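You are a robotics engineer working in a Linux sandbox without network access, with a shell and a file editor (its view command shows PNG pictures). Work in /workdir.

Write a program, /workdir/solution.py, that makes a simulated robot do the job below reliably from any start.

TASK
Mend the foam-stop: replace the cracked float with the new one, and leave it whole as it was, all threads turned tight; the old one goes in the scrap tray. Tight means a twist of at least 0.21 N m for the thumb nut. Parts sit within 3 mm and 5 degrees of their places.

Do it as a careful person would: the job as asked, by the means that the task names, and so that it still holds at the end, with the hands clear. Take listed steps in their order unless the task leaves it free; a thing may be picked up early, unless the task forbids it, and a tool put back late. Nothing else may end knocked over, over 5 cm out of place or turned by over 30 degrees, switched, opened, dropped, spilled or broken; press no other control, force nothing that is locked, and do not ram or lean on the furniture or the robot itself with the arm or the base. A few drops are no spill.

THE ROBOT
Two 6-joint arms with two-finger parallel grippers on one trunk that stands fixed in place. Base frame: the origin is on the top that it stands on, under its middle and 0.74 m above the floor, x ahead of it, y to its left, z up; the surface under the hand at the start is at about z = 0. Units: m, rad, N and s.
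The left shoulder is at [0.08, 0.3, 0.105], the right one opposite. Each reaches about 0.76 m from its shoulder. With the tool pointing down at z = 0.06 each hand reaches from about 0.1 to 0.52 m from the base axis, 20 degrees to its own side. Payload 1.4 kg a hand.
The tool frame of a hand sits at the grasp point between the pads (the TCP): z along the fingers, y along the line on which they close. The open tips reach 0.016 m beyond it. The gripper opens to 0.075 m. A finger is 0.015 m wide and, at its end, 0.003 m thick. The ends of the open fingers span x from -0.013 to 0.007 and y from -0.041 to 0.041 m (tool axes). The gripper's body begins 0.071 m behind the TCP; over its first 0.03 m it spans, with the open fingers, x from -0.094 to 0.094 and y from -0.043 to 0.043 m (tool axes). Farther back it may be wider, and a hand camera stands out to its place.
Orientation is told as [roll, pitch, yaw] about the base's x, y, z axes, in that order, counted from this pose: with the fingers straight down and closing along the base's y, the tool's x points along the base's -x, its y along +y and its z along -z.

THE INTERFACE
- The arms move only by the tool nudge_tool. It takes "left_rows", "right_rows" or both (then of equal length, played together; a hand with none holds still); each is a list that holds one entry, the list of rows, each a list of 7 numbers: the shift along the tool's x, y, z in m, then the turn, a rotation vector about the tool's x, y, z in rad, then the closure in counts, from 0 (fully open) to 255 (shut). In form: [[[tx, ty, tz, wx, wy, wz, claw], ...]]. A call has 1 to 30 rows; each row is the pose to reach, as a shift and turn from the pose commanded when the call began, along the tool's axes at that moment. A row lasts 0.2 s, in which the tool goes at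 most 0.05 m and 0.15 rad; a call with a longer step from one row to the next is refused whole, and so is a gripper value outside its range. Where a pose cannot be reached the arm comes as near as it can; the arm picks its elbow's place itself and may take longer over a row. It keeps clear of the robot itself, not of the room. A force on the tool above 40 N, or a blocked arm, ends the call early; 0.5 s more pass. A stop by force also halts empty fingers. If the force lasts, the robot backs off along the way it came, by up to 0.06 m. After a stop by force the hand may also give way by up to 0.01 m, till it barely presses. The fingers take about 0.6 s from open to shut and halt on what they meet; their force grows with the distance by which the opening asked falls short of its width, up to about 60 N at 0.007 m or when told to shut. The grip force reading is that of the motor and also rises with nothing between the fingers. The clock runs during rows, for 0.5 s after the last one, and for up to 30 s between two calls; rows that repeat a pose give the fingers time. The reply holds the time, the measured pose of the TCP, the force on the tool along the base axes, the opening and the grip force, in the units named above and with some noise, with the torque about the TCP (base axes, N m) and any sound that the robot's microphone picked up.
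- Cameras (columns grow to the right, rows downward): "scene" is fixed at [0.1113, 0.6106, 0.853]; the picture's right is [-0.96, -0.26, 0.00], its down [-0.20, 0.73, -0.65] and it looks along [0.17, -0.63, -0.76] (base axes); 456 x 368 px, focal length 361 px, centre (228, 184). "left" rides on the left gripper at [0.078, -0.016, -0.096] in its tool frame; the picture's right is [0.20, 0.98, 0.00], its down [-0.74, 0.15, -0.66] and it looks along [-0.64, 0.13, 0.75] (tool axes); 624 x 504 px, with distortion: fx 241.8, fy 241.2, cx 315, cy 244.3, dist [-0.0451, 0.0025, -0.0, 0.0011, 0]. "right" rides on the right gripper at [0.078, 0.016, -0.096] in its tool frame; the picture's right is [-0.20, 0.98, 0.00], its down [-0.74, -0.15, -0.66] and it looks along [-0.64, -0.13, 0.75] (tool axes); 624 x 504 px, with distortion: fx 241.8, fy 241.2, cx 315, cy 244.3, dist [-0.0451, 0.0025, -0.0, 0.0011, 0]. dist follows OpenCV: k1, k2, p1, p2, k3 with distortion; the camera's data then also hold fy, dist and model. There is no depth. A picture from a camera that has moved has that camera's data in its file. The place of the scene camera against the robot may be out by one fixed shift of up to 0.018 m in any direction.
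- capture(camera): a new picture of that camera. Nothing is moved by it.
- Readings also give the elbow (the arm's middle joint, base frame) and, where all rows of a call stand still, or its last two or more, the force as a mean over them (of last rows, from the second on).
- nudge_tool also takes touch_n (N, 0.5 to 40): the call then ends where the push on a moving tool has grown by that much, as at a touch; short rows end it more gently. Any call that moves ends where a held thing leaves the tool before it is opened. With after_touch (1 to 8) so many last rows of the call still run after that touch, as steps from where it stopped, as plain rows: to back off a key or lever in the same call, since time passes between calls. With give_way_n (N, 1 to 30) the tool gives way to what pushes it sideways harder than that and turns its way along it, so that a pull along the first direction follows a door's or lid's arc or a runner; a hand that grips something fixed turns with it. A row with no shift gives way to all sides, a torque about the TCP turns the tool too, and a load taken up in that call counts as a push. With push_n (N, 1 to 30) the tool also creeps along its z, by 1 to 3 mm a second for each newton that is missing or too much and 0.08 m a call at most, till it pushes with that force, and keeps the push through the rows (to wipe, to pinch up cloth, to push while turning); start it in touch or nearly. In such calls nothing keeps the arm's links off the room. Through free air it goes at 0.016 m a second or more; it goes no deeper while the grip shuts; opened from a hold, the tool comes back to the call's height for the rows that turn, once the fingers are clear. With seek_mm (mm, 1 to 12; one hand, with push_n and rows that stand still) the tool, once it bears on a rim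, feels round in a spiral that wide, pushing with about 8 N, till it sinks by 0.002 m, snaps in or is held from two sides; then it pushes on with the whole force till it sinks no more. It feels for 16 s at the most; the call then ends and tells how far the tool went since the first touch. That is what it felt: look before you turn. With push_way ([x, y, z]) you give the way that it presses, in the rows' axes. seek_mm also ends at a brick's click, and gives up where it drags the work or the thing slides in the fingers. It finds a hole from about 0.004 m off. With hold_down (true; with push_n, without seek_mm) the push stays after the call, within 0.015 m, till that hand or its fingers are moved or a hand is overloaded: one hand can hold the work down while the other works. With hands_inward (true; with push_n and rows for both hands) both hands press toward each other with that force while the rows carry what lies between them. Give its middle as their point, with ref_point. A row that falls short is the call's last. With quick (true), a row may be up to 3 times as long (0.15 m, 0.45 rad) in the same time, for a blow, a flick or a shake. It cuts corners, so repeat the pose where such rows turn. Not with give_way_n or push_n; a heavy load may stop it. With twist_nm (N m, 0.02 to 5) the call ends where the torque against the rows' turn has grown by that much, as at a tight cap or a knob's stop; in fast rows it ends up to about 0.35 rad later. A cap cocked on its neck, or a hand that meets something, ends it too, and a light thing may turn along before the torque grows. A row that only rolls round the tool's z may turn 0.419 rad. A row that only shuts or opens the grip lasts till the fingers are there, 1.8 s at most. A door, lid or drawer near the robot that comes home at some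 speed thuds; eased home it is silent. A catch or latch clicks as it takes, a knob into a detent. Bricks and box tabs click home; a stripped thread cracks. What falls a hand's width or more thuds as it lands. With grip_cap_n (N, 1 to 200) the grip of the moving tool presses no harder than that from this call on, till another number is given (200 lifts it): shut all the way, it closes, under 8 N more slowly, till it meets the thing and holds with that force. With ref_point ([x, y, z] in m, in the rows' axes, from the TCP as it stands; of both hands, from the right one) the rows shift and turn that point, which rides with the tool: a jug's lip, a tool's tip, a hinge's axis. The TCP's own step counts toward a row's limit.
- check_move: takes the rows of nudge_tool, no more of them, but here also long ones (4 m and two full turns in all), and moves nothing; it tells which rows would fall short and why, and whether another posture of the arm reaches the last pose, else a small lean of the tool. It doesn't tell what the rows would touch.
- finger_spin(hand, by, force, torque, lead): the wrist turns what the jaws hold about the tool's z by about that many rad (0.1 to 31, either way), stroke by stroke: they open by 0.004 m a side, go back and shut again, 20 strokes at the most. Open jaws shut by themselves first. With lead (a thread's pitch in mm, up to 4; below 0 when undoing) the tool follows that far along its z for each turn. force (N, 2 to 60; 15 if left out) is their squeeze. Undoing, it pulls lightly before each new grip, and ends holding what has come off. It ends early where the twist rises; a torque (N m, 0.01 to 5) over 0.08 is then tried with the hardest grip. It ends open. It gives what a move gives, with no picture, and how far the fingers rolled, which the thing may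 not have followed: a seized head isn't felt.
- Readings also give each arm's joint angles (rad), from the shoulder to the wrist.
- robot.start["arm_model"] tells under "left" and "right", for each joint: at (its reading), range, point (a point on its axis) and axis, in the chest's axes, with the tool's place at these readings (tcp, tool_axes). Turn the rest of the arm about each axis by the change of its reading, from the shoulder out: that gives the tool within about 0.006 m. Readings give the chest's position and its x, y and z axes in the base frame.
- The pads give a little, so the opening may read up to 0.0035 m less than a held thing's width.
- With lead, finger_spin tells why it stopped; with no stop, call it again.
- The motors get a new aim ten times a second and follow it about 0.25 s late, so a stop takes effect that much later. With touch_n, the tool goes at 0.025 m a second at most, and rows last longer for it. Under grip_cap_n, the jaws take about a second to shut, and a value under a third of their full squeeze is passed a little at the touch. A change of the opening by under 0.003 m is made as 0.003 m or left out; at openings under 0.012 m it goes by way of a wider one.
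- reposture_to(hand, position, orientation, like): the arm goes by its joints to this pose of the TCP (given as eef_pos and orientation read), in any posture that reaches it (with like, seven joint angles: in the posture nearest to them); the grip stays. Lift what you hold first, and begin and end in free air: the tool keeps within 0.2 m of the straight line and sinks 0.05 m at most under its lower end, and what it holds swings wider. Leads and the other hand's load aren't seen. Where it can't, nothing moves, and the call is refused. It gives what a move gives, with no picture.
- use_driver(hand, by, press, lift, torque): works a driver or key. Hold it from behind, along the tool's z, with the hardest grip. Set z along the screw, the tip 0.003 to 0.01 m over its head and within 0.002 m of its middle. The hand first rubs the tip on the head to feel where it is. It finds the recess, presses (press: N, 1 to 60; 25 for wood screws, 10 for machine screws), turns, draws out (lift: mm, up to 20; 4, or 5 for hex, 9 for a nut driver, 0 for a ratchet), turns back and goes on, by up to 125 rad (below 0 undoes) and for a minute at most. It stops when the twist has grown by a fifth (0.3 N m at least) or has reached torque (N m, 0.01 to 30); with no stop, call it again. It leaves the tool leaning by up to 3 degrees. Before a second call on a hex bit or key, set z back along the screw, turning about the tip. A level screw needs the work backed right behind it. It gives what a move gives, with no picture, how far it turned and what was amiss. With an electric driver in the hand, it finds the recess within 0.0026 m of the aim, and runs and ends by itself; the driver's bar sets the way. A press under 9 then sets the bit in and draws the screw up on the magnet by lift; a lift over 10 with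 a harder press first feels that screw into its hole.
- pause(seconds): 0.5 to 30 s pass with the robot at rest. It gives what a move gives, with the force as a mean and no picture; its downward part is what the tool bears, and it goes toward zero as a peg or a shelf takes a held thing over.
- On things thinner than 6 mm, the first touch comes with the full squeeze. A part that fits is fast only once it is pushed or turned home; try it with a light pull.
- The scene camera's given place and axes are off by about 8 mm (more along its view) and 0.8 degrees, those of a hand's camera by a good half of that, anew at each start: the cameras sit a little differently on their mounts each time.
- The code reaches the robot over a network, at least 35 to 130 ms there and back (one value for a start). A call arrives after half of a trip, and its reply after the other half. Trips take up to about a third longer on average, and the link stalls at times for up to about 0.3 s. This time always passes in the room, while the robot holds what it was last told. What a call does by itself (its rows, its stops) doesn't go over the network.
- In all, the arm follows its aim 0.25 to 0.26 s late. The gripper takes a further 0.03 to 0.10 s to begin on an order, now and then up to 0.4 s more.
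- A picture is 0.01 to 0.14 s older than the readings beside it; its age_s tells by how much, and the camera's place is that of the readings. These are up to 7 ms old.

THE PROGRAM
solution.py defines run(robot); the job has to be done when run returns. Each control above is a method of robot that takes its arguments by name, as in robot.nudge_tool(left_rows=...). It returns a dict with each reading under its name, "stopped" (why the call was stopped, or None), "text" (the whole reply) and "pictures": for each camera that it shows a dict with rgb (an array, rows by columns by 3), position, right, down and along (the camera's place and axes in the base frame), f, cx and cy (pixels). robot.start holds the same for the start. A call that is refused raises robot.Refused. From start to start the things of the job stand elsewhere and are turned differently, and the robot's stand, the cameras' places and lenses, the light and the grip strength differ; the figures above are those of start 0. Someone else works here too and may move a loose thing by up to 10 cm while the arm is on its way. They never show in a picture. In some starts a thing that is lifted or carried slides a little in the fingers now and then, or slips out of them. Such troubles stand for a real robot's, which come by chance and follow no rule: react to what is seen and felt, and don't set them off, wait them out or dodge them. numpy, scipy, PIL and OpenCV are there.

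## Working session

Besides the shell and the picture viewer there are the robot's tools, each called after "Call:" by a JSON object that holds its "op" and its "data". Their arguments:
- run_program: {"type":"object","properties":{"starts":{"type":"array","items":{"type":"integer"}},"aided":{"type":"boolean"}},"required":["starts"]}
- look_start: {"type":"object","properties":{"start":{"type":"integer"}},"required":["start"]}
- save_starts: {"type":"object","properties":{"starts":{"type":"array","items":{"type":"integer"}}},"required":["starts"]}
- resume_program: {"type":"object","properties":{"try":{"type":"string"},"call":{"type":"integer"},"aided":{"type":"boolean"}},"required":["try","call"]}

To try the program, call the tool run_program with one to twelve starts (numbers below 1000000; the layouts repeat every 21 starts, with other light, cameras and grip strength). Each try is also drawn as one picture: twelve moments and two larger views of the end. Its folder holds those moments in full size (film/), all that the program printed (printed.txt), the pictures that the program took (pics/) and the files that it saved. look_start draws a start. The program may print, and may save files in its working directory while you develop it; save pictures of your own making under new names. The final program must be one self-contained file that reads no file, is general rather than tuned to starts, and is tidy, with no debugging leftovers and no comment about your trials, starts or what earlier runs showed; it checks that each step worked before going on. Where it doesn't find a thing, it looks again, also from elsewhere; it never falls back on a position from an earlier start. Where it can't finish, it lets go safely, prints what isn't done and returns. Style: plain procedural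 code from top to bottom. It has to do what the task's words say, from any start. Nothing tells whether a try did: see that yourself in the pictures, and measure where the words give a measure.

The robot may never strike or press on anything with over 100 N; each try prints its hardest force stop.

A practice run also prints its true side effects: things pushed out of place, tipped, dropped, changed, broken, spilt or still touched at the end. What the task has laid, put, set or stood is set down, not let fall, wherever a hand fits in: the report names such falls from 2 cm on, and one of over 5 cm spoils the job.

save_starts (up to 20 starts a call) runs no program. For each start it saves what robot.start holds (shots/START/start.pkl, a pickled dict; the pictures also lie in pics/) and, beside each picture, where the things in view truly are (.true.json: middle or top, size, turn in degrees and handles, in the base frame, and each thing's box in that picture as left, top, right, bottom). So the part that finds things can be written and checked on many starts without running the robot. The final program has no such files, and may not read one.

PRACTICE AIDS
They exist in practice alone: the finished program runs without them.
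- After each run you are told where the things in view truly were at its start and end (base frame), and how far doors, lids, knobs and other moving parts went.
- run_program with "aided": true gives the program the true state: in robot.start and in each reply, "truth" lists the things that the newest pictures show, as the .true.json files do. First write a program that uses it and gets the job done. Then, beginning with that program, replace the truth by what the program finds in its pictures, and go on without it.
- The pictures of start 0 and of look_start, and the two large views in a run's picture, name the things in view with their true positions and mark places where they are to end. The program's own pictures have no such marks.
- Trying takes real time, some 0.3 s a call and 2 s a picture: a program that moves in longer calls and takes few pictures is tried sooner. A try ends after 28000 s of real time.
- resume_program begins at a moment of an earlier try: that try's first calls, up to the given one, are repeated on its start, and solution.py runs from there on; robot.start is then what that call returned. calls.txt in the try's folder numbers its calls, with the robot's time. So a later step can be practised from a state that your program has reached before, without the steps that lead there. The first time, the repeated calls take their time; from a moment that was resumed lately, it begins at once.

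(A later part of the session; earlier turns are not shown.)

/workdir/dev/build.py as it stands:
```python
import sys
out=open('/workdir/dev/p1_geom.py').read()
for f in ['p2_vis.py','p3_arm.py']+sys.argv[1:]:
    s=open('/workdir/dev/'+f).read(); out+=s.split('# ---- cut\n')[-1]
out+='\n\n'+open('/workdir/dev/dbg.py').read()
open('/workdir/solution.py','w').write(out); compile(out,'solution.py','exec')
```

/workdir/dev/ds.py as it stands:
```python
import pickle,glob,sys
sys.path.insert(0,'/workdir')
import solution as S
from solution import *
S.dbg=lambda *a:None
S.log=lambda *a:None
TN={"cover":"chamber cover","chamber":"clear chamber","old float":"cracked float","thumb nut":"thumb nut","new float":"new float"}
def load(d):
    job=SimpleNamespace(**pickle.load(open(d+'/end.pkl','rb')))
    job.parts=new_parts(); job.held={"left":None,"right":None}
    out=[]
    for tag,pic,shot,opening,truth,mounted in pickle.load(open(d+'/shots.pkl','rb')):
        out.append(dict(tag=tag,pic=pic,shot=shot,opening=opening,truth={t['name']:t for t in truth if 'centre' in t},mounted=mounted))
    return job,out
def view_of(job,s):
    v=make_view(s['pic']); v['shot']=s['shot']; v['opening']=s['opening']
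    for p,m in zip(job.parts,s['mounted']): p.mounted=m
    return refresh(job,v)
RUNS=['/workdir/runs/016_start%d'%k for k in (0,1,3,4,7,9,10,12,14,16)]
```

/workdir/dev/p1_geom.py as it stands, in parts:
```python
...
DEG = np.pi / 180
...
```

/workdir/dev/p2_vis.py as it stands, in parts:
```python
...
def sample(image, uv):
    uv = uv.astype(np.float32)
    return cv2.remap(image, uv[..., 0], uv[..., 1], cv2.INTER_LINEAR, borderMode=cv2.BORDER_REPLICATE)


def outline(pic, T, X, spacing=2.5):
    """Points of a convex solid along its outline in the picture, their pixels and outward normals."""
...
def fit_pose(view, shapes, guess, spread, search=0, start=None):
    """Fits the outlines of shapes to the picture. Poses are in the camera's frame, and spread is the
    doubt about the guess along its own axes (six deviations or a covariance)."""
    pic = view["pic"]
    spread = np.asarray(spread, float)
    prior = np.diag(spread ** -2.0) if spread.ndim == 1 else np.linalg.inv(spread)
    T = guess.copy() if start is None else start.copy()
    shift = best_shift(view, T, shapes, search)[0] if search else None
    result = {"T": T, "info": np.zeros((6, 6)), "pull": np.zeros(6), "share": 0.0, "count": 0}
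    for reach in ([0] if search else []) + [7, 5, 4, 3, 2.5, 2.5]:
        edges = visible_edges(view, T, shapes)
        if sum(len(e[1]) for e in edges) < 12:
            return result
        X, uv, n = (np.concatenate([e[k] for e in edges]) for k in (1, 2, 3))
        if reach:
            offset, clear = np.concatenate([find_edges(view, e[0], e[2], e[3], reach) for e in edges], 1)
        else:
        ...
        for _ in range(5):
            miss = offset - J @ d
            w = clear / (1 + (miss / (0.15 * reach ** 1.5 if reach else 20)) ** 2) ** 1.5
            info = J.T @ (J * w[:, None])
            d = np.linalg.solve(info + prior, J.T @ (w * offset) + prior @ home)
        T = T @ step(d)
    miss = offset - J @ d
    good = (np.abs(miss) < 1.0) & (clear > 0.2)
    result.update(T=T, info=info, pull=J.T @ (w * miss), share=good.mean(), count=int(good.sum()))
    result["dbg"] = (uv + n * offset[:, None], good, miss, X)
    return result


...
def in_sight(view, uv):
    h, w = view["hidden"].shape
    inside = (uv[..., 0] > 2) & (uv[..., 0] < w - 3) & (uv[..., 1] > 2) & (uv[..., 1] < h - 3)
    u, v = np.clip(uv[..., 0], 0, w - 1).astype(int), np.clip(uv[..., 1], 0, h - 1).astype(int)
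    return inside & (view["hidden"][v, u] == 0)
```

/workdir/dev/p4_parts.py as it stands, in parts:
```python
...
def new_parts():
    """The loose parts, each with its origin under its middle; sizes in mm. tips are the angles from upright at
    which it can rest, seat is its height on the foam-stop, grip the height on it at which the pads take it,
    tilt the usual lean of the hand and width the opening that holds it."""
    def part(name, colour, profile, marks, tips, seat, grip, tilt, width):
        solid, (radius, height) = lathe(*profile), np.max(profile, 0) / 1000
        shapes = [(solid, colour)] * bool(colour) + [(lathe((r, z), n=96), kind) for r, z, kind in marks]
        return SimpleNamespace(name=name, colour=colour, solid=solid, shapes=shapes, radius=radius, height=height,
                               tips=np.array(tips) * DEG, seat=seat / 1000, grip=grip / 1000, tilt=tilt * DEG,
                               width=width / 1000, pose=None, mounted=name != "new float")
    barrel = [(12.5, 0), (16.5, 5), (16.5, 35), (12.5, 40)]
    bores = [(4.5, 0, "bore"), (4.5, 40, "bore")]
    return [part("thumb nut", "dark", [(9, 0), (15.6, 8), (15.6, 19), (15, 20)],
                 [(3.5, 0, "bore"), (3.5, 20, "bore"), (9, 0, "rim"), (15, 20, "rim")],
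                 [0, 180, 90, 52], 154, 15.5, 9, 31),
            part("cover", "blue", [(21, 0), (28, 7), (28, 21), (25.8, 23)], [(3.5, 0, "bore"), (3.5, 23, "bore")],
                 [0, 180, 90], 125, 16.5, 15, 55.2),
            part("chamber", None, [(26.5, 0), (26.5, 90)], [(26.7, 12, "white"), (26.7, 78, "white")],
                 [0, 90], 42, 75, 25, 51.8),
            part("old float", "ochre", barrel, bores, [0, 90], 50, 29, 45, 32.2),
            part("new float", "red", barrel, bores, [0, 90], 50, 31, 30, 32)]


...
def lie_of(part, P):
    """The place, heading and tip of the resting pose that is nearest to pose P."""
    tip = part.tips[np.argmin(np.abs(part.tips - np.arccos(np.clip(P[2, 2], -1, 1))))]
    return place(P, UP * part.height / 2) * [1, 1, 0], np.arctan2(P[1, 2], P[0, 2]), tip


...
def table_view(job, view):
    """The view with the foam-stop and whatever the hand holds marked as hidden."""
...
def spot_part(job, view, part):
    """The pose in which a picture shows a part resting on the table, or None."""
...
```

View /workdir/start0/pics/000_scene.png

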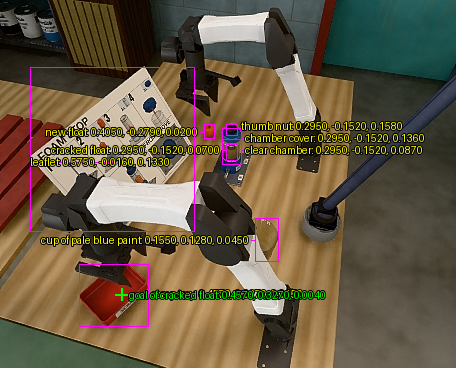

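```bash
cd /workdir/dev; python3 - <<'E'
import re
s=open('p2_vis.py').read()
s=s.replace('''"share": 0.0, "count": 0}''','''"share": 0.0, "count": 0, "lines": []}''')
s=s.replace('''    result.update(T=T, info=info, pull=J.T @ (w * miss), share=good.mean(), count=int(good.sum()))
''','''    lines = np.split(good, np.cumsum([len(e[1]) for e in edges])[:-1])[::-1]
    result.update(T=T, info=info, pull=J.T @ (w * miss), share=good.mean(), count=int(good.sum()), lines=lines)
''')
open('p2_vis.py','w').write(s)
E
cat > t3.py <<'E'
from ds import *
import multiprocessing as mp
name=sys.argv[1]
def one(d):
    job,shots=load(d); part=[p for p in job.parts if p.name==name][0]; res=[]
    for k,s in enumerate(shots):
        if s['tag'] not in ('out','near '+name): continue
        v=view_of(job,s); t=s['truth'].get(TN[name])
        if part.mounted: continue
        spot_part(job,v,part); tv=table_view(job,v)
        for fit,tip,off in S.FITS:
            if fit['share']<0.35 or fit['count']<15: continue
            F=v['camera']@fit['T']; p=lie_of(part,F)[0]
            e=np.linalg.norm(p[:2]-t['centre'][:2])*1000 if t else 999
            tt=t['tilt'] if t else -1
            _,uv,n=outline(v['pic'],fit['T'],part.solid)
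            c=uv.mean(0); ins=np.concatenate([c+(uv-c)*f for f in (0.4,0.6,0.8)]); ins=ins[in_sight(tv,ins)]
            out=(uv+5*n); out=out[in_sight(tv,out)]
            if len(ins)==0 or len(out)==0: continue
            rgb=np.median(sample(v['rgb'],ins[None])[0],0); ro=np.median(sample(v['rgb'],out[None])[0],0)
            res.append(dict(run=d[-2:],k=k,tag=s['tag'][:4],e=e,tt=tt,tip=tip/DEG,dz=off[2]*1000,lines=[(int(l.sum()),len(l)) for l in fit['lines']],rgb=rgb,ro=ro,
              ins={m:float(sample(v['maps'][m],ins[None]).mean()) for m in ('dark','ochre','red','blue','wood')},wood=float(sample(v['maps']['wood'],out[None]).mean()),dist=np.linalg.norm(fit['T'][:3,3]),p=p))
    return res
with mp.Pool(2) as p: R=sum(p.map(one,RUNS),[])
pickle.dump(R,open('/tmp/%s.pkl'%name.replace(' ','_'),'wb')); print(len(R))
E
sed -i 's/\[(3.5, 0, "bore"), (3.5, 20, "bore"), (9, 0, "rim"), (15, 20, "rim")\]/[(3.2, 0, "bore"), (3.2, 20, "bore"), (9, 0, "rim")]/' p4_parts.py
python3 build.py p4_parts.py; export OMP_NUM_THREADS=1; time python3 t3.py "thumb nut"
python3 - <<'E'
import pickle,numpy as np
np.set_printoptions(precision=0,suppress=True)
R=pickle.load(open('/tmp/thumb_nut.pkl','rb'))
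def sc(r): return sum(np.sqrt(n)*(k/n-0.4) for k,n in r['lines'])
from collections import defaultdict
G=defaultdict(list)
for r in R: G[(r['run'],r['k'],r['e']<30)].append(r)
for key,l in sorted(G.items(),key=lambda x:(x[0][2],x[0][0],x[0][1])):
    l.sort(key=lambda r:-sc(r)); r=l[0]
    if not key[2] and sc(r)<0.8: continue
    alt=[x for x in l if abs(x['tip']-r['tip'])>5][:1]
    print(key[0],key[1],r['tag'],'T' if key[2] else 'F','tt%.0f tip%.0f'%(r['tt'],r['tip']),'%.1f'%sc(r),r['lines'],'dz%.0f d%.2f'%(r['dz'],r['dist']),r['rgb'],'dk%.2f wood%.2f'%(r['ins']['dark'],r['wood']),['%.0f:%.1f'%(a['tip'],sc(a)) for a in alt])
E
```

```text
1888
10 3 near F tt0 tip90 1.8 [(6, 13), (2, 4), (9, 11)] dz0 d0.35 [40. 27. 14.] dk0.96 wood0.80 []
10 13 out F tt0 tip52 2.5 [(13, 24), (2, 4), (9, 10)] dz0 d0.39 [65. 37.  2.] dk0.59 wood1.00 ['90:1.9']
10 14 out F tt0 tip90 1.3 [(15, 34), (5, 6)] dz0 d0.33 [78. 49.  3.] dk0.54 wood0.87 ['52:0.8']
10 15 out F tt0 tip90 2.3 [(19, 20), (2, 4), (3, 10)] dz-0 d0.49 [31. 20.  8.] dk1.00 wood0.00 ['52:1.9']
10 16 out F tt0 tip52 2.7 [(9, 20), (3, 4), (9, 9)] dz0 d0.45 [62. 51. 52.] dk0.58 wood0.22 ['0:0.9']
10 17 out F tt0 tip52 1.8 [(26, 32), (1, 6)] dz0 d0.50 [33. 20.  7.] dk1.00 wood0.00 ['90:1.7']
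10 18 out F tt0 tip52 1.7 [(33, 49), (3, 9)] dz0 d0.44 [37. 23.  8.] dk0.99 wood0.00 ['180:1.5']
10 20 out F tt0 tip52 1.2 [(9, 27), (3, 6), (12, 17)] dz0 d0.48 [48. 45. 32.] dk0.89 wood0.53 []
10 23 out F tt0 tip180 1.5 [(12, 20), (2, 3), (4, 9)] dz0 d0.69 [72. 49. 15.] dk0.62 wood0.45 ['52:0.6']
10 24 out F tt0 tip52 2.5 [(11, 16), (1, 3), (8, 9)] dz-0 d0.48 [54. 48. 54.] dk0.64 wood0.45 ['90:2.5']
10 25 out F tt0 tip90 1.9 [(15, 19), (2, 4)] dz0 d0.56 [33. 22.  9.] dk0.95 wood0.09 ['52:1.4']
10 26 out F tt0 tip90 1.8 [(17, 23), (2, 4)] dz0 d0.46 [33. 22.  8.] dk0.97 wood0.07 ['52:1.8']
10 27 out F tt0 tip52 2.1 [(19, 36), (1, 6), (14, 16)] dz-0 d0.54 [34. 22.  8.] dk0.98 wood0.06 ['90:1.7']
10 28 out F tt0 tip90 1.0 [(15, 27), (2, 4)] dz0 d0.57 [69. 58. 44.] dk0.53 wood0.03 ['52:0.3']
12 22 out F tt0 tip52 3.1 [(15, 23), (2, 3), (8, 9)] dz0 d0.41 [67. 41.  3.] dk0.61 wood1.00 ['90:2.4']
12 23 out F tt0 tip90 2.0 [(16, 31), (5, 5)] dz0 d0.35 [58. 35.  2.] dk0.77 wood0.80 ['0:1.5']
12 24 out F tt0 tip52 2.6 [(19, 32), (3, 5), (9, 13)] dz0 d0.40 [85. 53.  4.] dk0.42 wood0.97 ['90:1.3']
12 26 out F tt0 tip52 1.5 [(13, 31), (3, 5), (9, 14)] dz1 d0.50 [49. 46. 48.] dk0.61 wood0.28 ['90:0.9']
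12 32 out F tt0 tip52 0.9 [(7, 23), (2, 4), (7, 9)] dz0 d0.40 [90. 61.  8.] dk0.38 wood0.93 ['90:-0.1']
12 35 out F tt0 tip90 2.5 [(15, 15), (2, 4)] dz0 d0.54 [31. 22.  8.] dk0.97 wood0.07 ['52:1.8']
12 37 out F tt0 tip90 0.9 [(12, 29), (2, 4), (6, 10)] dz0 d0.49 [43. 50. 29.] dk0.82 wood0.00 []
14 18 out F tt-1 tip52 2.5 [(15, 23), (2, 3), (6, 9)] dz-0 d0.41 [71. 43.  3.] dk0.56 wood0.96 ['90:1.3']
14 19 out F tt-1 tip90 2.4 [(18, 44), (4, 7), (15, 18)] dz0 d0.35 [38. 32. 35.] dk0.94 wood0.48 ['52:1.4']
14 20 out F tt-1 tip52 2.2 [(17, 32), (3, 5), (9, 13)] dz0 d0.40 [76. 46.  2.] dk0.52 wood0.91 ['90:1.5']
14 21 out F tt-1 tip52 1.1 [(27, 48)] dz0 d0.35 [78. 47.  2.] dk0.49 wood0.84 ['90:0.6']
14 22 out F tt0 tip52 1.3 [(21, 28), (1, 6)] dz0 d0.59 [35. 24. 12.] dk1.00 wood0.00 ['0:1.2']
14 23 out F tt0 tip0 1.6 [(25, 39), (3, 7)] dz0 d0.51 [36. 24. 13.] dk0.99 wood0.00 ['90:1.5']
14 25 out F tt0 tip52 0.8 [(5, 23), (1, 3), (9, 9)] dz0 d0.41 [69. 63. 51.] dk0.60 wood0.36 []
14 29 out F tt0 tip52 3.0 [(12, 21), (2, 3), (9, 9)] dz-0 d0.54 [69. 64. 67.] dk0.46 wood0.34 ['90:2.4']
14 30 out F tt-1 tip52 2.4 [(14, 54), (5, 10), (27, 27)] dz0 d0.38 [109. 115.  83.] dk0.21 wood0.36 ['90:1.6']
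14 31 out F tt-1 tip52 2.3 [(13, 19), (2, 3), (5, 8)] dz-0 d0.51 [43. 28. 12.] dk0.87 wood0.06 ['90:1.8']
14 32 out F tt-1 tip52 2.9 [(15, 26), (2, 4), (11, 12)] dz-0 d0.62 [51. 33. 16.] dk0.81 wood0.15 ['90:1.8']
14 33 out F tt-1 tip90 2.2 [(26, 41), (5, 8), (9, 22)] dz0 d0.54 [46. 29. 13.] dk0.88 wood0.12 ['52:1.9']
16 1 near F tt0 tip52 2.0 [(36, 53)] dz0 d0.24 [93. 81. 61.] dk0.39 wood0.00 ['90:0.5']
t0 14 out F tt0 tip52 2.4 [(14, 22), (2, 3), (6, 9)] dz0 d0.42 [81. 50.  3.] dk0.46 wood0.97 ['90:2.0']
t0 15 out F tt0 tip0 1.4 [(19, 29), (2, 5)] dz-0 d0.51 [44. 31. 17.] dk0.94 wood0.00 ['90:1.3']
t0 16 out F tt0 tip52 2.5 [(17, 32), (3, 5), (10, 13)] dz0 d0.41 [89. 54.  3.] dk0.40 wood0.91 ['90:2.1']
t0 17 out F tt0 tip52 2.1 [(22, 24), (1, 5)] dz0 d0.44 [30. 20.  8.] dk1.00 wood0.00 ['90:1.7']
t0 18 out F tt0 tip52 2.2 [(30, 34), (1, 6)] dz0 d0.54 [44. 30. 17.] dk0.95 wood0.00 ['90:2.1']
t0 19 out F tt0 tip90 2.7 [(16, 23), (1, 6), (13, 15)] dz0 d0.47 [39. 28. 14.] dk0.98 wood0.00 ['180:1.3']
t0 24 out F tt0 tip90 2.6 [(7, 9), (2, 3), (6, 8)] dz0 d0.58 [61. 53. 45.] dk0.75 wood0.06 ['52:1.4']
t0 25 out F tt0 tip90 1.4 [(14, 30), (3, 5), (7, 12)] dz0 d0.33 [89. 58.  6.] dk0.41 wood0.96 ['180:0.9']
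t0 26 out F tt0 tip52 1.6 [(7, 14), (1, 3), (7, 8)] dz-1 d0.55 [63. 62. 62.] dk0.55 wood0.39 ['90:0.7']
t0 27 out F tt0 tip90 1.4 [(14, 20), (1, 4), (5, 10)] dz-0 d0.49 [30. 21. 10.] dk0.97 wood0.05 ['52:-0.1']
t0 28 out F tt0 tip52 2.0 [(14, 28), (1, 7), (17, 19)] dz-0 d0.55 [56. 55. 56.] dk0.63 wood0.33 ['90:1.9']
t0 29 out F tt0 tip90 2.1 [(16, 19), (2, 4)] dz0 d0.63 [8. 9. 4.] dk0.97 wood0.00 ['52:0.8']
t1 22 out F tt0 tip52 1.5 [(9, 24), (2, 4), (8, 9)] dz0 d0.40 [89. 58.  8.] dk0.40 wood1.00 ['90:1.1']
t1 23 out F tt0 tip52 1.2 [(26, 35), (1, 9)] dz0 d0.52 [35. 25. 14.] dk1.00 wood0.00 ['0:0.9']
t1 24 out F tt0 tip180 1.1 [(11, 19), (1, 3), (5, 9)] dz0 d0.51 [30. 20.  8.] dk0.97 wood0.00 ['90:0.8']
t1 25 out F tt0 tip52 2.7 [(22, 24), (2, 4)] dz-0 d0.54 [38. 26. 14.] dk0.93 wood0.08 ['90:2.7']
t1 26 out F tt0 tip52 2.0 [(22, 28), (2, 5)] dz0 d0.49 [34. 24. 12.] dk0.99 wood0.00 ['90:1.6']
t1 27 out F tt0 tip52 1.9 [(31, 40), (2, 8)] dz0 d0.42 [36. 27. 14.] dk0.99 wood0.00 ['90:1.1']
t1 32 out F tt0 tip90 2.0 [(8, 16), (1, 2), (6, 6)] dz-0 d0.61 [57. 57. 61.] dk0.60 wood0.12 []
t1 33 out F tt0 tip52 1.3 [(16, 24), (2, 5)] dz0 d0.53 [30. 21. 11.] dk0.98 wood0.04 ['0:1.2']
t1 34 out F tt0 tip90 1.0 [(15, 18), (0, 4)] dz0 d0.58 [41. 47. 57.] dk0.70 wood0.11 ['52:-0.1']
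t1 35 out F tt0 tip52 1.1 [(17, 33), (3, 5)] dz-0 d0.36 [62.  2.  0.] dk0.69 wood1.00 ['90:0.9']
t3 3 near F tt0 tip52 0.9 [(14, 27), (4, 8)] dz-0 d0.59 [86. 79. 83.] dk0.32 wood0.24 ['180:0.1']
t3 20 out F tt-1 tip52 1.3 [(9, 24), (1, 4), (10, 11)] dz-0 d0.50 [70. 68. 79.] dk0.36 wood0.30 ['90:1.1']
t3 21 out F tt-1 tip90 1.9 [(17, 23), (2, 4), (5, 12)] dz-0 d0.50 [53. 37. 20.] dk0.79 wood0.04 ['0:0.2']
t3 22 out F tt-1 tip90 1.5 [(9, 19), (1, 3), (7, 8)] dz-0 d0.48 [80. 76. 70.] dk0.40 wood0.18 ['52:1.3']
t3 23 out F tt-1 tip52 2.7 [(10, 18), (2, 3), (7, 7)] dz0 d0.53 [55. 41. 28.] dk0.68 wood0.00 ['90:1.6']
t3 24 out F tt0 tip90 2.1 [(16, 16), (1, 4)] dz0 d0.53 [35. 23. 10.] dk0.98 wood0.00 ['0:1.9']
t3 25 out F tt0 tip0 2.3 [(19, 21)] dz0 d0.55 [39. 57. 86.] dk0.40 wood0.00 ['90:2.3']
t3 32 out F tt-1 tip90 1.9 [(16, 21), (2, 4)] dz0 d0.64 [62. 68. 78.] dk0.42 wood0.12 ['52:1.4']
t3 33 out F tt-1 tip90 4.1 [(21, 23), (2, 3), (7, 9)] dz0 d0.49 [39. 29. 15.] dk0.93 wood0.04 ['52:1.6']
t3 34 out F tt-1 tip180 2.2 [(18, 26), (3, 4), (5, 12)] dz0 d0.69 [13. 16.  6.] dk0.85 wood0.00 ['52:1.0']
t3 35 out F tt-1 tip90 2.9 [(19, 22), (4, 7), (8, 17)] dz0 d0.62 [10. 14.  6.] dk0.89 wood0.00 ['180:2.4']
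t4 1 near F tt180 tip90 1.3 [(8, 40), (3, 6), (15, 15)] dz0 d0.52 [101.  30.  10.] dk0.29 wood0.27 []
t4 17 out F tt180 tip0 1.6 [(16, 23), (2, 4)] dz-0 d0.54 [62. 49. 29.] dk0.66 wood0.00 ['90:1.5']
t4 18 out F tt180 tip52 1.0 [(22, 35), (2, 7)] dz0 d0.47 [61. 48. 29.] dk0.67 wood0.00 ['0:0.9']
t4 19 out F tt180 tip52 2.1 [(18, 67), (6, 11), (26, 29)] dz0 d0.38 [ 44.  69. 110.] dk0.20 wood0.45 ['90:1.9']
t4 20 out F tt180 tip52 0.9 [(18, 27), (1, 5)] dz0 d0.40 [40. 29. 12.] dk0.97 wood0.00 ['90:0.9']
t4 21 out F tt180 tip0 2.2 [(26, 36), (3, 6)] dz0 d0.49 [65. 50. 30.] dk0.63 wood0.00 ['90:2.1']
t4 22 out F tt180 tip0 2.1 [(34, 47), (4, 11)] dz-0 d0.44 [65. 51. 31.] dk0.64 wood0.00 ['52:1.9']
t4 27 out F tt180 tip0 1.6 [(16, 23), (2, 4)] dz0 d0.53 [51. 34. 17.] dk0.82 wood0.07 ['52:0.9']
t4 28 out F tt180 tip90 2.6 [(11, 12), (1, 4), (8, 11)] dz0 d0.55 [36. 45. 63.] dk0.68 wood0.00 ['52:2.1']
t4 29 out F tt180 tip0 2.7 [(16, 17), (2, 3)] dz0 d0.62 [49. 35. 18.] dk0.86 wood0.00 ['90:2.4']
t4 30 out F tt180 tip52 1.8 [(22, 29), (2, 6)] dz-0 d0.38 [49. 32. 15.] dk0.83 wood0.05 ['90:1.7']
t4 31 out F tt180 tip52 2.9 [(20, 25), (3, 7), (11, 19)] dz-0 d0.61 [46. 32. 16.] dk0.91 wood0.00 ['180:2.0']
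t7 3 near F tt0 tip90 1.1 [(6, 14), (2, 4), (7, 11)] dz0 d0.36 [53. 39. 23.] dk0.82 wood0.71 []
t7 24 out F tt0 tip90 1.7 [(17, 24), (1, 4), (6, 11)] dz0 d0.41 [89. 53.  3.] dk0.39 wood1.00 ['180:0.8']
t7 25 out F tt0 tip90 0.9 [(18, 30), (2, 6)] dz0 d0.50 [28. 19.  7.] dk0.99 wood0.09 ['180:0.9']
t7 26 out F tt0 tip90 1.2 [(21, 33), (2, 6), (7, 17)] dz0 d0.41 [88. 53.  3.] dk0.44 wood0.94 ['180:0.8']
t7 27 out F tt0 tip180 1.6 [(15, 24), (1, 4), (7, 11)] dz0 d0.52 [25. 16.  5.] dk0.98 wood0.00 ['52:1.1']
t7 28 out F tt0 tip180 1.8 [(21, 34), (1, 6), (11, 16)] dz0 d0.56 [31. 22.  9.] dk0.99 wood0.04 ['90:1.6']
t7 29 out F tt0 tip52 3.3 [(14, 16), (3, 5), (8, 12)] dz0 d0.58 [28. 20.  8.] dk0.99 wood0.00 ['90:1.8']
t7 35 out F tt0 tip90 0.8 [(17, 32), (1, 5), (8, 15)] dz0 d0.33 [96. 64.  6.] dk0.34 wood0.93 ['52:0.7']
t7 36 out F tt0 tip52 2.2 [(20, 32), (2, 5), (9, 14)] dz0 d0.39 [89. 57.  5.] dk0.41 wood0.88 ['90:1.1']
t7 37 out F tt0 tip90 1.6 [(17, 28), (1, 4), (7, 11)] dz-0 d0.49 [76. 80. 83.] dk0.44 wood0.22 ['52:0.4']
t7 38 out F tt0 tip52 2.3 [(18, 27), (3, 5), (7, 13)] dz0 d0.67 [10. 10.  5.] dk0.76 wood0.00 ['180:1.5']
t7 39 out F tt0 tip52 1.1 [(10, 22), (2, 4), (6, 10)] dz0 d0.54 [95. 63. 14.] dk0.45 wood0.86 []
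t9 23 out F tt-1 tip52 1.7 [(19, 23), (1, 4)] dz0 d0.58 [37. 27. 16.] dk0.99 wood0.00 ['90:1.7']
t9 24 out F tt-1 tip52 2.2 [(7, 15), (3, 4), (6, 7)] dz0 d0.42 [64. 44.  5.] dk0.67 wood0.76 ['90:0.7']
t9 25 out F tt-1 tip90 2.1 [(18, 19), (1, 4)] dz0 d0.55 [37. 28. 17.] dk0.99 wood0.00 ['52:1.8']
t9 26 out F tt-1 tip90 1.6 [(12, 17), (1, 4), (7, 12)] dz0 d0.46 [70. 69. 81.] dk0.41 wood0.14 ['180:0.8']
t9 27 out F tt180 tip90 2.1 [(27, 34), (2, 6)] dz0 d0.56 [40. 29. 17.] dk0.98 wood0.00 ['52:1.6']
t9 28 out F tt-1 tip90 2.9 [(16, 22), (1, 5), (13, 15)] dz0 d0.48 [36. 27. 15.] dk0.98 wood0.00 ['52:1.9']
t9 33 out F tt180 tip90 1.7 [(9, 46), (4, 6), (16, 16)] dz0 d0.38 [87. 12.  2.] dk0.41 wood0.91 ['52:1.0']
t9 34 out F tt180 tip0 0.8 [(16, 29), (2, 5)] dz0 d0.56 [37. 26. 12.] dk0.97 wood0.07 ['90:0.7']
t9 35 out F tt180 tip180 2.1 [(11, 17), (1, 3), (6, 7)] dz0 d0.58 [40. 28. 15.] dk0.93 wood0.06 ['90:1.3']
t9 36 out F tt180 tip0 2.1 [(15, 21), (3, 4)] dz0 d0.47 [33. 22. 10.] dk0.99 wood0.06 ['52:1.5']
t9 37 out F tt180 tip180 2.0 [(21, 26), (2, 4), (4, 12)] dz0 d0.69 [ 9. 12.  3.] dk0.87 wood0.00 ['90:1.8']
t9 38 out F tt180 tip90 2.5 [(17, 17)] dz0 d0.63 [ 8. 10.  1.] dk0.92 wood0.00 ['52:2.5']
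10 0 near T tt0 tip0 4.5 [(36, 45), (9, 9)] dz-0 d0.27 [25. 16.  6.] dk1.00 wood1.00 ['90:3.1']
10 1 near T tt0 tip0 6.1 [(58, 67), (14, 14)] dz-0 d0.20 [33. 22. 11.] dk1.00 wood1.00 ['52:1.1']
10 2 near T tt0 tip0 3.0 [(57, 69), (3, 12)] dz-1 d0.18 [21. 14.  5.] dk1.00 wood1.00 ['52:1.9']
10 3 near T tt0 tip0 4.1 [(57, 63), (5, 12)] dz-1 d0.18 [28. 18. 11.] dk1.00 wood1.00 ['52:2.0']
10 4 near T tt0 tip0 6.0 [(47, 47), (10, 10)] dz-0 d0.23 [40. 28. 16.] dk0.99 wood1.00 ['180:3.4']
10 17 out T tt0 tip0 5.1 [(41, 42), (7, 8)] dz-0 d0.36 [24. 15.  6.] dk1.00 wood1.00 ['90:4.9']
10 18 out T tt0 tip0 4.9 [(56, 56), (7, 14)] dz-0 d0.34 [27. 19.  9.] dk1.00 wood1.00 ['52:2.6']
10 19 out T tt0 tip0 5.1 [(35, 35), (7, 7)] dz-0 d0.34 [20. 11.  4.] dk1.00 wood1.00 ['90:2.9']
10 20 out T tt0 tip0 5.4 [(47, 55), (11, 11)] dz-0 d0.29 [33. 22. 11.] dk0.99 wood1.00 ['52:2.7']
10 21 out T tt0 tip0 2.1 [(36, 52), (4, 10)] dz-0 d0.34 [10.  6.  2.] dk1.00 wood0.84 ['90:1.7']
12 0 near T tt0 tip0 5.7 [(44, 44), (8, 8)] dz-0 d0.27 [17. 12.  5.] dk1.00 wood1.00 ['90:4.6']
12 1 near T tt0 tip0 6.4 [(61, 66), (13, 13)] dz0 d0.19 [21. 15.  5.] dk1.00 wood1.00 ['52:2.5']
12 2 near T tt0 tip52 1.8 [(48, 71), (4, 15)] dz-0 d0.17 [16. 10.  2.] dk1.00 wood0.93 ['0:1.8']
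12 3 near T tt0 tip0 5.7 [(63, 63), (8, 12)] dz0 d0.18 [25. 21. 16.] dk1.00 wood1.00 ['52:2.9']
12 4 near T tt0 tip0 6.0 [(46, 46), (10, 10)] dz0 d0.23 [35. 26. 15.] dk1.00 wood1.00 ['52:1.9']
12 26 out T tt0 tip0 5.6 [(42, 42), (8, 8)] dz0 d0.35 [19. 14.  6.] dk1.00 wood1.00 ['90:4.9']
12 27 out T tt0 tip0 7.1 [(70, 72), (14, 14)] dz0 d0.33 [21. 15.  6.] dk1.00 wood0.95 ['52:3.4']
12 28 out T tt0 tip0 5.0 [(35, 35), (6, 6)] dz-0 d0.34 [12.  8.  3.] dk1.00 wood1.00 ['90:4.6']
12 29 out T tt0 tip0 6.4 [(54, 54), (11, 11)] dz-0 d0.29 [21. 15.  6.] dk1.00 wood1.00 ['52:2.9']
12 30 out T tt0 tip0 3.0 [(41, 53), (5, 10)] dz-0 d0.33 [5. 4. 2.] dk1.00 wood0.73 ['90:2.3']
14 0 near T tt0 tip0 5.8 [(46, 47), (9, 9)] dz-0 d0.26 [20. 13.  7.] dk1.00 wood1.00 ['90:3.0']
14 1 near T tt0 tip0 6.1 [(62, 71), (14, 15)] dz-0 d0.19 [26. 18. 11.] dk1.00 wood1.00 ['52:2.0']
14 2 near T tt0 tip0 4.0 [(69, 73), (3, 13)] dz0 d0.17 [12.  9.  4.] dk0.99 wood0.95 ['90:1.6']
14 3 near T tt0 tip0 5.0 [(66, 67), (6, 13)] dz0 d0.17 [22. 16. 10.] dk1.00 wood1.00 ['52:2.5']
14 4 near T tt0 tip0 6.1 [(48, 48), (10, 10)] dz0 d0.22 [37. 28. 19.] dk1.00 wood1.00 ['180:2.0']
14 22 out T tt0 tip0 5.6 [(43, 43), (8, 8)] dz-0 d0.35 [20. 15. 10.] dk1.00 wood1.00 ['90:4.0']
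14 23 out T tt0 tip0 6.2 [(52, 55), (15, 16)] dz-0 d0.33 [20. 15. 10.] dk1.00 wood0.97 ['90:2.0']
14 24 out T tt0 tip0 5.2 [(36, 36), (7, 7)] dz-0 d0.33 [15. 10.  5.] dk1.00 wood1.00 ['90:3.2']
14 25 out T tt0 tip0 6.6 [(58, 58), (11, 11)] dz-0 d0.29 [27. 19. 12.] dk1.00 wood1.00 ['52:2.7']
14 26 out T tt0 tip0 5.1 [(53, 55), (7, 10)] dz-0 d0.33 [7. 6. 3.] dk1.00 wood1.00 ['90:4.2']
16 0 near T tt0 tip0 5.2 [(46, 46), (7, 9)] dz-0 d0.26 [23. 17.  6.] dk1.00 wood1.00 ['52:2.9']
16 1 near T tt0 tip0 6.5 [(64, 70), (14, 14)] dz-0 d0.19 [32. 25. 13.] dk1.00 wood1.00 ['52:2.1']
16 2 near T tt0 tip0 3.0 [(61, 72), (2, 12)] dz0 d0.17 [22. 17.  4.] dk1.00 wood0.98 ['52:1.8']
16 3 near T tt0 tip0 4.2 [(62, 66), (4, 12)] dz-0 d0.18 [25. 18.  8.] dk1.00 wood1.00 ['52:2.0']
16 4 near T tt0 tip0 6.0 [(47, 47), (10, 10)] dz0 d0.22 [41. 34. 22.] dk0.97 wood1.00 ['180:2.5']
t0 0 near T tt0 tip0 5.4 [(45, 45), (7, 8)] dz-0 d0.27 [23. 16.  9.] dk1.00 wood1.00 ['90:3.5']
t0 1 near T tt0 tip0 7.0 [(66, 67), (14, 14)] dz-0 d0.19 [34. 24. 15.] dk1.00 wood1.00 ['52:2.7']
t0 2 near T tt0 tip0 3.3 [(53, 67), (5, 12)] dz0 d0.17 [16. 13.  6.] dk1.00 wood0.98 ['52:2.2']
t0 3 near T tt0 tip0 4.6 [(64, 64), (4, 12)] dz0 d0.18 [31. 23. 17.] dk1.00 wood1.00 ['52:2.6']
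t0 4 near T tt0 tip0 6.0 [(46, 46), (10, 10)] dz0 d0.23 [47. 37. 26.] dk0.90 wood1.00 ['52:2.3']
t0 18 out T tt0 tip0 5.6 [(42, 42), (8, 8)] dz-0 d0.36 [27. 20. 13.] dk0.99 wood1.00 ['90:5.0']
t0 19 out T tt0 tip0 6.5 [(56, 59), (14, 14)] dz0 d0.33 [27. 21. 14.] dk0.99 wood0.92 ['90:2.8']
t0 20 out T tt0 tip0 5.0 [(34, 34), (6, 6)] dz-0 d0.34 [18. 13.  7.] dk1.00 wood1.00 ['90:3.2']
t0 21 out T tt0 tip0 6.4 [(54, 54), (11, 11)] dz-0 d0.29 [32. 23. 14.] dk1.00 wood1.00 ['52:3.1']
t0 22 out T tt0 tip0 5.6 [(50, 52), (9, 10)] dz-0 d0.34 [9. 7. 4.] dk1.00 wood1.00 ['90:3.3']
t1 0 near T tt0 tip0 5.6 [(47, 47), (8, 9)] dz-0 d0.26 [25. 17. 10.] dk0.99 wood1.00 ['90:3.9']
t1 1 near T tt0 tip0 6.3 [(64, 70), (13, 14)] dz-0 d0.19 [24. 17. 10.] dk1.00 wood1.00 ['52:1.5']
t1 2 near T tt0 tip0 4.0 [(67, 74), (4, 13)] dz0 d0.17 [20. 14.  7.] dk0.97 wood1.00 ['90:1.8']
t1 3 near T tt0 tip0 4.6 [(67, 67), (4, 13)] dz0 d0.18 [41. 34. 30.] dk0.96 wood1.00 ['52:2.7']
t1 4 near T tt0 tip0 6.0 [(47, 47), (10, 10)] dz0 d0.23 [47. 38. 31.] dk0.91 wood1.00 ['90:1.9']
t1 26 out T tt0 tip0 5.5 [(41, 41), (8, 8)] dz0 d0.36 [25. 18. 11.] dk0.99 wood1.00 ['90:4.9']
t1 27 out T tt0 tip0 6.5 [(66, 70), (13, 14)] dz0 d0.34 [25. 19. 13.] dk0.99 wood1.00 ['90:3.8']
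t1 28 out T tt0 tip0 5.0 [(34, 34), (6, 6)] dz-0 d0.34 [17. 11.  4.] dk0.99 wood1.00 ['90:4.0']
t1 29 out T tt0 tip0 6.3 [(53, 53), (10, 10)] dz-0 d0.29 [27. 19. 13.] dk1.00 wood1.00 ['52:2.8']
t1 30 out T tt0 tip0 5.9 [(52, 52), (9, 10)] dz-0 d0.34 [16. 10.  4.] dk0.99 wood0.84 ['90:3.9']
t3 0 near T tt0 tip0 5.7 [(45, 45), (8, 8)] dz-0 d0.27 [24. 16.  7.] dk1.00 wood1.00 ['90:3.1']
t3 1 near T tt0 tip0 6.8 [(64, 67), (14, 14)] dz-0 d0.20 [35. 24. 12.] dk1.00 wood1.00 ['52:2.2']
t3 2 near T tt0 tip0 5.1 [(65, 70), (7, 12)] dz1 d0.17 [19. 13.  4.] dk1.00 wood0.89 ['52:2.0']
t3 3 near T tt0 tip0 4.4 [(62, 63), (4, 12)] dz0 d0.18 [32. 22. 14.] dk1.00 wood1.00 ['90:3.6']
t3 4 near T tt0 tip0 6.0 [(47, 47), (10, 10)] dz0 d0.22 [56. 40. 26.] dk0.79 wood1.00 ['180:2.9']
t3 24 out T tt0 tip0 5.2 [(42, 42), (7, 8)] dz-0 d0.36 [25. 16.  8.] dk1.00 wood1.00 ['90:4.5']
t3 25 out T tt0 tip0 4.4 [(51, 55), (8, 15)] dz-0 d0.34 [33. 24. 15.] dk0.99 wood0.91 ['90:3.0']
t3 26 out T tt0 tip0 5.1 [(35, 35), (7, 7)] dz-0 d0.33 [21. 13.  5.] dk0.99 wood1.00 ['90:3.7']
t3 27 out T tt0 tip0 6.2 [(54, 56), (11, 11)] dz-0 d0.29 [36. 24. 13.] dk1.00 wood1.00 ['52:2.8']
t3 28 out T tt0 tip0 4.7 [(43, 51), (9, 10)] dz-0 d0.33 [12.  8.  3.] dk1.00 wood0.89 ['90:3.1']
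t4 0 near T tt180 tip180 4.9 [(41, 45), (7, 9), (11, 23)] dz-0 d0.25 [40. 34. 18.] dk0.85 wood1.00 ['90:3.5']
t4 1 near T tt180 tip180 4.6 [(54, 64), (7, 13), (18, 37)] dz0 d0.18 [30. 24. 14.] dk0.95 wood1.00 ['0:1.9']
t4 2 near T tt180 tip180 3.2 [(58, 69), (2, 12), (15, 33)] dz-0 d0.16 [35. 27. 10.] dk0.95 wood1.00 ['0:0.8']
t4 3 near T tt180 tip180 6.2 [(49, 62), (6, 12), (29, 33)] dz0 d0.16 [49. 38. 20.] dk0.87 wood1.00 ['52:1.1']
t4 4 near T tt180 tip180 5.4 [(44, 45), (5, 10), (17, 27)] dz0 d0.21 [51. 42. 30.] dk0.81 wood1.00 ['0:3.9']
t4 19 out T tt180 tip180 5.4 [(46, 48), (4, 9), (17, 25)] dz-0 d0.36 [44. 31. 20.] dk0.90 wood1.00 ['90:4.5']
t4 21 out T tt180 tip180 4.5 [(35, 35), (6, 7), (6, 18)] dz-0 d0.32 [44. 34. 15.] dk0.86 wood1.00 ['90:4.0']
t4 22 out T tt180 tip180 4.7 [(49, 54), (7, 11), (13, 30)] dz-0 d0.28 [45. 37. 26.] dk0.77 wood1.00 ['0:2.9']
t4 23 out T tt180 tip180 6.4 [(39, 43), (8, 8), (16, 23)] dz-0 d0.32 [40. 32. 21.] dk0.87 wood1.00 ['52:3.0']
t7 0 near T tt0 tip0 5.5 [(46, 46), (8, 9)] dz0 d0.27 [26. 18.  9.] dk0.98 wood1.00 ['90:3.9']
t7 1 near T tt0 tip0 6.4 [(64, 68), (13, 14)] dz0 d0.20 [33. 24. 15.] dk1.00 wood1.00 ['52:2.2']
t7 2 near T tt0 tip0 3.9 [(63, 71), (4, 12)] dz1 d0.17 [23. 16.  7.] dk0.97 wood1.00 ['90:2.6']
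t7 3 near T tt0 tip0 5.2 [(60, 64), (8, 12)] dz1 d0.18 [48. 40. 32.] dk0.87 wood1.00 ['90:4.1']
t7 4 near T tt0 tip0 6.0 [(46, 46), (10, 10)] dz0 d0.23 [38. 29. 20.] dk1.00 wood1.00 ['52:2.3']
t7 28 out T tt0 tip0 5.6 [(43, 43), (8, 8)] dz0 d0.36 [30. 22. 13.] dk0.96 wood1.00 ['90:4.6']
t7 29 out T tt0 tip0 6.3 [(63, 65), (12, 14)] dz0 d0.34 [30. 23. 14.] dk0.96 wood1.00 ['90:3.3']
t7 30 out T tt0 tip0 5.0 [(35, 35), (6, 6)] dz-0 d0.34 [23. 16.  7.] dk0.98 wood1.00 ['90:4.0']
t7 31 out T tt0 tip0 6.4 [(53, 53), (11, 11)] dz-0 d0.30 [31. 23. 14.] dk0.99 wood1.00 ['52:3.0']
t7 32 out T tt0 tip0 6.2 [(52, 52), (10, 10)] dz-0 d0.34 [15.  9.  4.] dk0.99 wood0.94 ['52:3.2']
t9 0 near T tt180 tip52 3.1 [(41, 48), (3, 8)] dz-0 d0.25 [20. 14.  9.] dk0.94 wood1.00 ['180:3.0']
t9 1 near T tt180 tip180 3.7 [(51, 70), (2, 15), (29, 41)] dz1 d0.16 [47. 39. 31.] dk0.87 wood1.00 ['0:3.3']
t9 2 near T tt180 tip180 3.5 [(59, 75), (7, 13), (12, 35)] dz1 d0.15 [20. 15.  6.] dk0.99 wood1.00 ['0:1.5']
t9 3 near T tt180 tip0 3.0 [(58, 70), (3, 13)] dz-1 d0.17 [28. 21. 10.] dk0.94 wood1.00 ['180:2.7']
t9 4 near T tt180 tip0 5.1 [(49, 49), (7, 10)] dz-0 d0.21 [50. 42. 33.] dk0.83 wood1.00 ['180:4.3']
t9 29 out T tt180 tip180 4.3 [(38, 38), (5, 7), (7, 20)] dz0 d0.33 [29. 21. 14.] dk0.92 wood1.00 ['90:2.8']
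t9 30 out T tt180 tip52 3.4 [(55, 64), (4, 12)] dz-0 d0.31 [33. 25. 18.] dk0.86 wood1.00 ['180:3.3']
t9 31 out T tt180 tip90 2.9 [(33, 36), (1, 6), (8, 16)] dz-0 d0.31 [15. 10.  5.] dk1.00 wood1.00 ['52:2.8']
t9 32 out T tt180 tip180 6.7 [(50, 55), (9, 11), (21, 31)] dz0 d0.27 [36. 29. 21.] dk0.86 wood1.00 ['52:3.5']
real	0m54.173s
user	1m34.021s
sys	0m0.605s
```

```bash
cd /workdir/dev; export OMP_NUM_THREADS=1; time python3 t3.py "chamber"
python3 - <<'E'
import pickle,numpy as np
np.set_printoptions(precision=0,suppress=True)
R=pickle.load(open('/tmp/chamber.pkl','rb'))
def sc(r): return sum(np.sqrt(n)*(k/n-0.4) for k,n in r['lines'])
from collections import defaultdict
G=defaultdict(list)
for r in R: G[(r['run'],r['k'],r['e']<15)].append(r)
for key,l in sorted(G.items(),key=lambda x:(x[0][2],x[0][0],x[0][1])):
    l.sort(key=lambda r:-sc(r)); r=l[0]
    if not key[2] and (sc(r)<1.5 or r['wood']<0.4): continue
    if key[2] and sc(r)>4.5: continue
    print(key[0],key[1],r['tag'],'T' if key[2] else 'F e%.0f'%r['e'],'tt%.0f tip%.0f'%(r['tt'],r['tip']),'%.1f'%sc(r),r['lines'],'d%.2f'%(r['dist']),'dk%.2f w%.2f'%(r['ins']['dark'],r['wood']),r['p'][:2]*1000)
print(sum(k[2] for k in G))
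E
```

```text
445
12 11 near F e73 tt0 tip90 2.7 [(10, 35), (34, 35)] d0.23 dk0.40 w0.73 [ 366. -339.]
12 32 out F e235 tt0 tip90 3.7 [(19, 39), (35, 39)] d0.57 dk0.89 w0.55 [  61. -277.]
14 12 near F e276 tt0 tip0 3.7 [(24, 38), (29, 38)] d0.41 dk0.62 w0.55 [ 564. -386.]
14 13 near F e40 tt0 tip90 1.7 [(26, 36), (13, 36)] d0.17 dk0.12 w0.99 [ 330. -296.]
14 28 out F e237 tt0 tip90 4.3 [(19, 39), (39, 39)] d0.58 dk0.79 w0.62 [  63. -277.]
14 29 out F e233 tt0 tip90 2.7 [(35, 38), (12, 38)] d0.48 dk0.81 w0.59 [  71. -264.]
16 12 near F e45 tt0 tip90 1.9 [(31, 36), (9, 36)] d0.19 dk0.37 w0.52 [ 343. -334.]
t0 24 out F e999 tt-1 tip90 4.3 [(38, 39), (20, 39)] d0.59 dk0.89 w0.46 [  60. -291.]
t1 25 out F e199 tt90 tip90 1.6 [(35, 38), (5, 38)] d0.36 dk0.08 w0.57 [ 455. -129.]
t1 32 out F e252 tt90 tip90 4.0 [(36, 39), (20, 39)] d0.57 dk0.87 w0.54 [  60. -279.]
t1 33 out F e241 tt90 tip90 2.0 [(9, 39), (35, 39)] d0.48 dk0.90 w0.50 [  70. -253.]
t1 34 out F e30 tt90 tip90 5.1 [(31, 38), (31, 38)] d0.62 dk0.26 w1.00 [ 300. -239.]
t3 30 out F e355 tt90 tip90 4.0 [(37, 39), (19, 39)] d0.58 dk0.83 w0.48 [  60. -283.]
t4 27 out F e169 tt90 tip90 4.3 [(37, 39), (21, 39)] d0.58 dk0.82 w0.52 [  57. -295.]
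t4 28 out F e168 tt90 tip90 1.6 [(24, 38), (16, 38)] d0.47 dk0.85 w0.55 [  68. -264.]
t7 13 near F e26 tt0 tip90 1.6 [(32, 35), (5, 33)] d0.17 dk0.25 w0.92 [ 315. -304.]
t7 24 out F e23 tt0 tip90 3.1 [(16, 18), (21, 37)] d0.40 dk0.07 w1.00 [ 321. -327.]
t7 34 out F e241 tt0 tip90 3.2 [(24, 39), (27, 39)] d0.59 dk0.81 w0.51 [  59. -294.]
t7 35 out F e236 tt0 tip90 1.6 [(26, 38), (14, 38)] d0.47 dk0.87 w0.53 [  70. -261.]
t9 33 out F e238 tt0 tip90 3.8 [(34, 39), (21, 39)] d0.59 dk0.87 w0.52 [  59. -291.]
t9 34 out F e233 tt0 tip90 1.9 [(27, 38), (15, 38)] d0.48 dk0.87 w0.53 [  70. -263.]
10 17 out T tt90 tip90 3.7 [(38, 38)] d0.28 dk0.15 w1.00 [ 152. -388.]
10 19 out T tt90 tip90 3.5 [(37, 38)] d0.28 dk0.18 w1.00 [ 150. -386.]
12 12 near T tt0 tip0 3.7 [(28, 34), (21, 34)] d0.17 dk0.45 w0.64 [ 296. -318.]
12 13 near T tt0 tip90 1.6 [(35, 35), (1, 29)] d0.17 dk0.33 w0.87 [ 301. -305.]
12 24 out T tt0 tip0 3.9 [(18, 36), (34, 36)] d0.34 dk0.22 w0.99 [ 294. -314.]
14 11 near T tt0 tip90 0.7 [(30, 35), (2, 35)] d0.18 dk0.17 w0.93 [ 306. -327.]
16 10 near T tt0 tip0 3.1 [(18, 34), (27, 34)] d0.26 dk0.17 w0.60 [ 298. -322.]
t1 25 out T tt90 tip90 4.2 [(21, 38), (35, 38)] d0.28 dk0.05 w1.00 [ 313. -270.]
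t3 26 out T tt90 tip90 4.0 [(34, 38), (21, 38)] d0.40 dk0.00 w1.00 [ 391. -373.]
t7 11 near T tt0 tip90 1.0 [(6, 35), (28, 35)] d0.17 dk0.20 w1.00 [ 303. -327.]
t7 13 near T tt0 tip0 2.7 [(13, 32), (28, 32)] d0.18 dk0.23 w0.89 [ 296. -322.]
t9 10 near T tt0 tip0 4.1 [(17, 33), (33, 33)] d0.25 dk0.03 w1.00 [ 294. -323.]
t9 11 near T tt0 tip90 -0.3 [(25, 35), (1, 35)] d0.18 dk0.02 w0.99 [ 305. -328.]
t9 26 out T tt0 tip0 4.1 [(12, 14), (20, 22)] d0.30 dk0.06 w1.00 [ 295. -323.]
48
real	1m49.132s
user	3m9.388s
sys	0m5.660s
```

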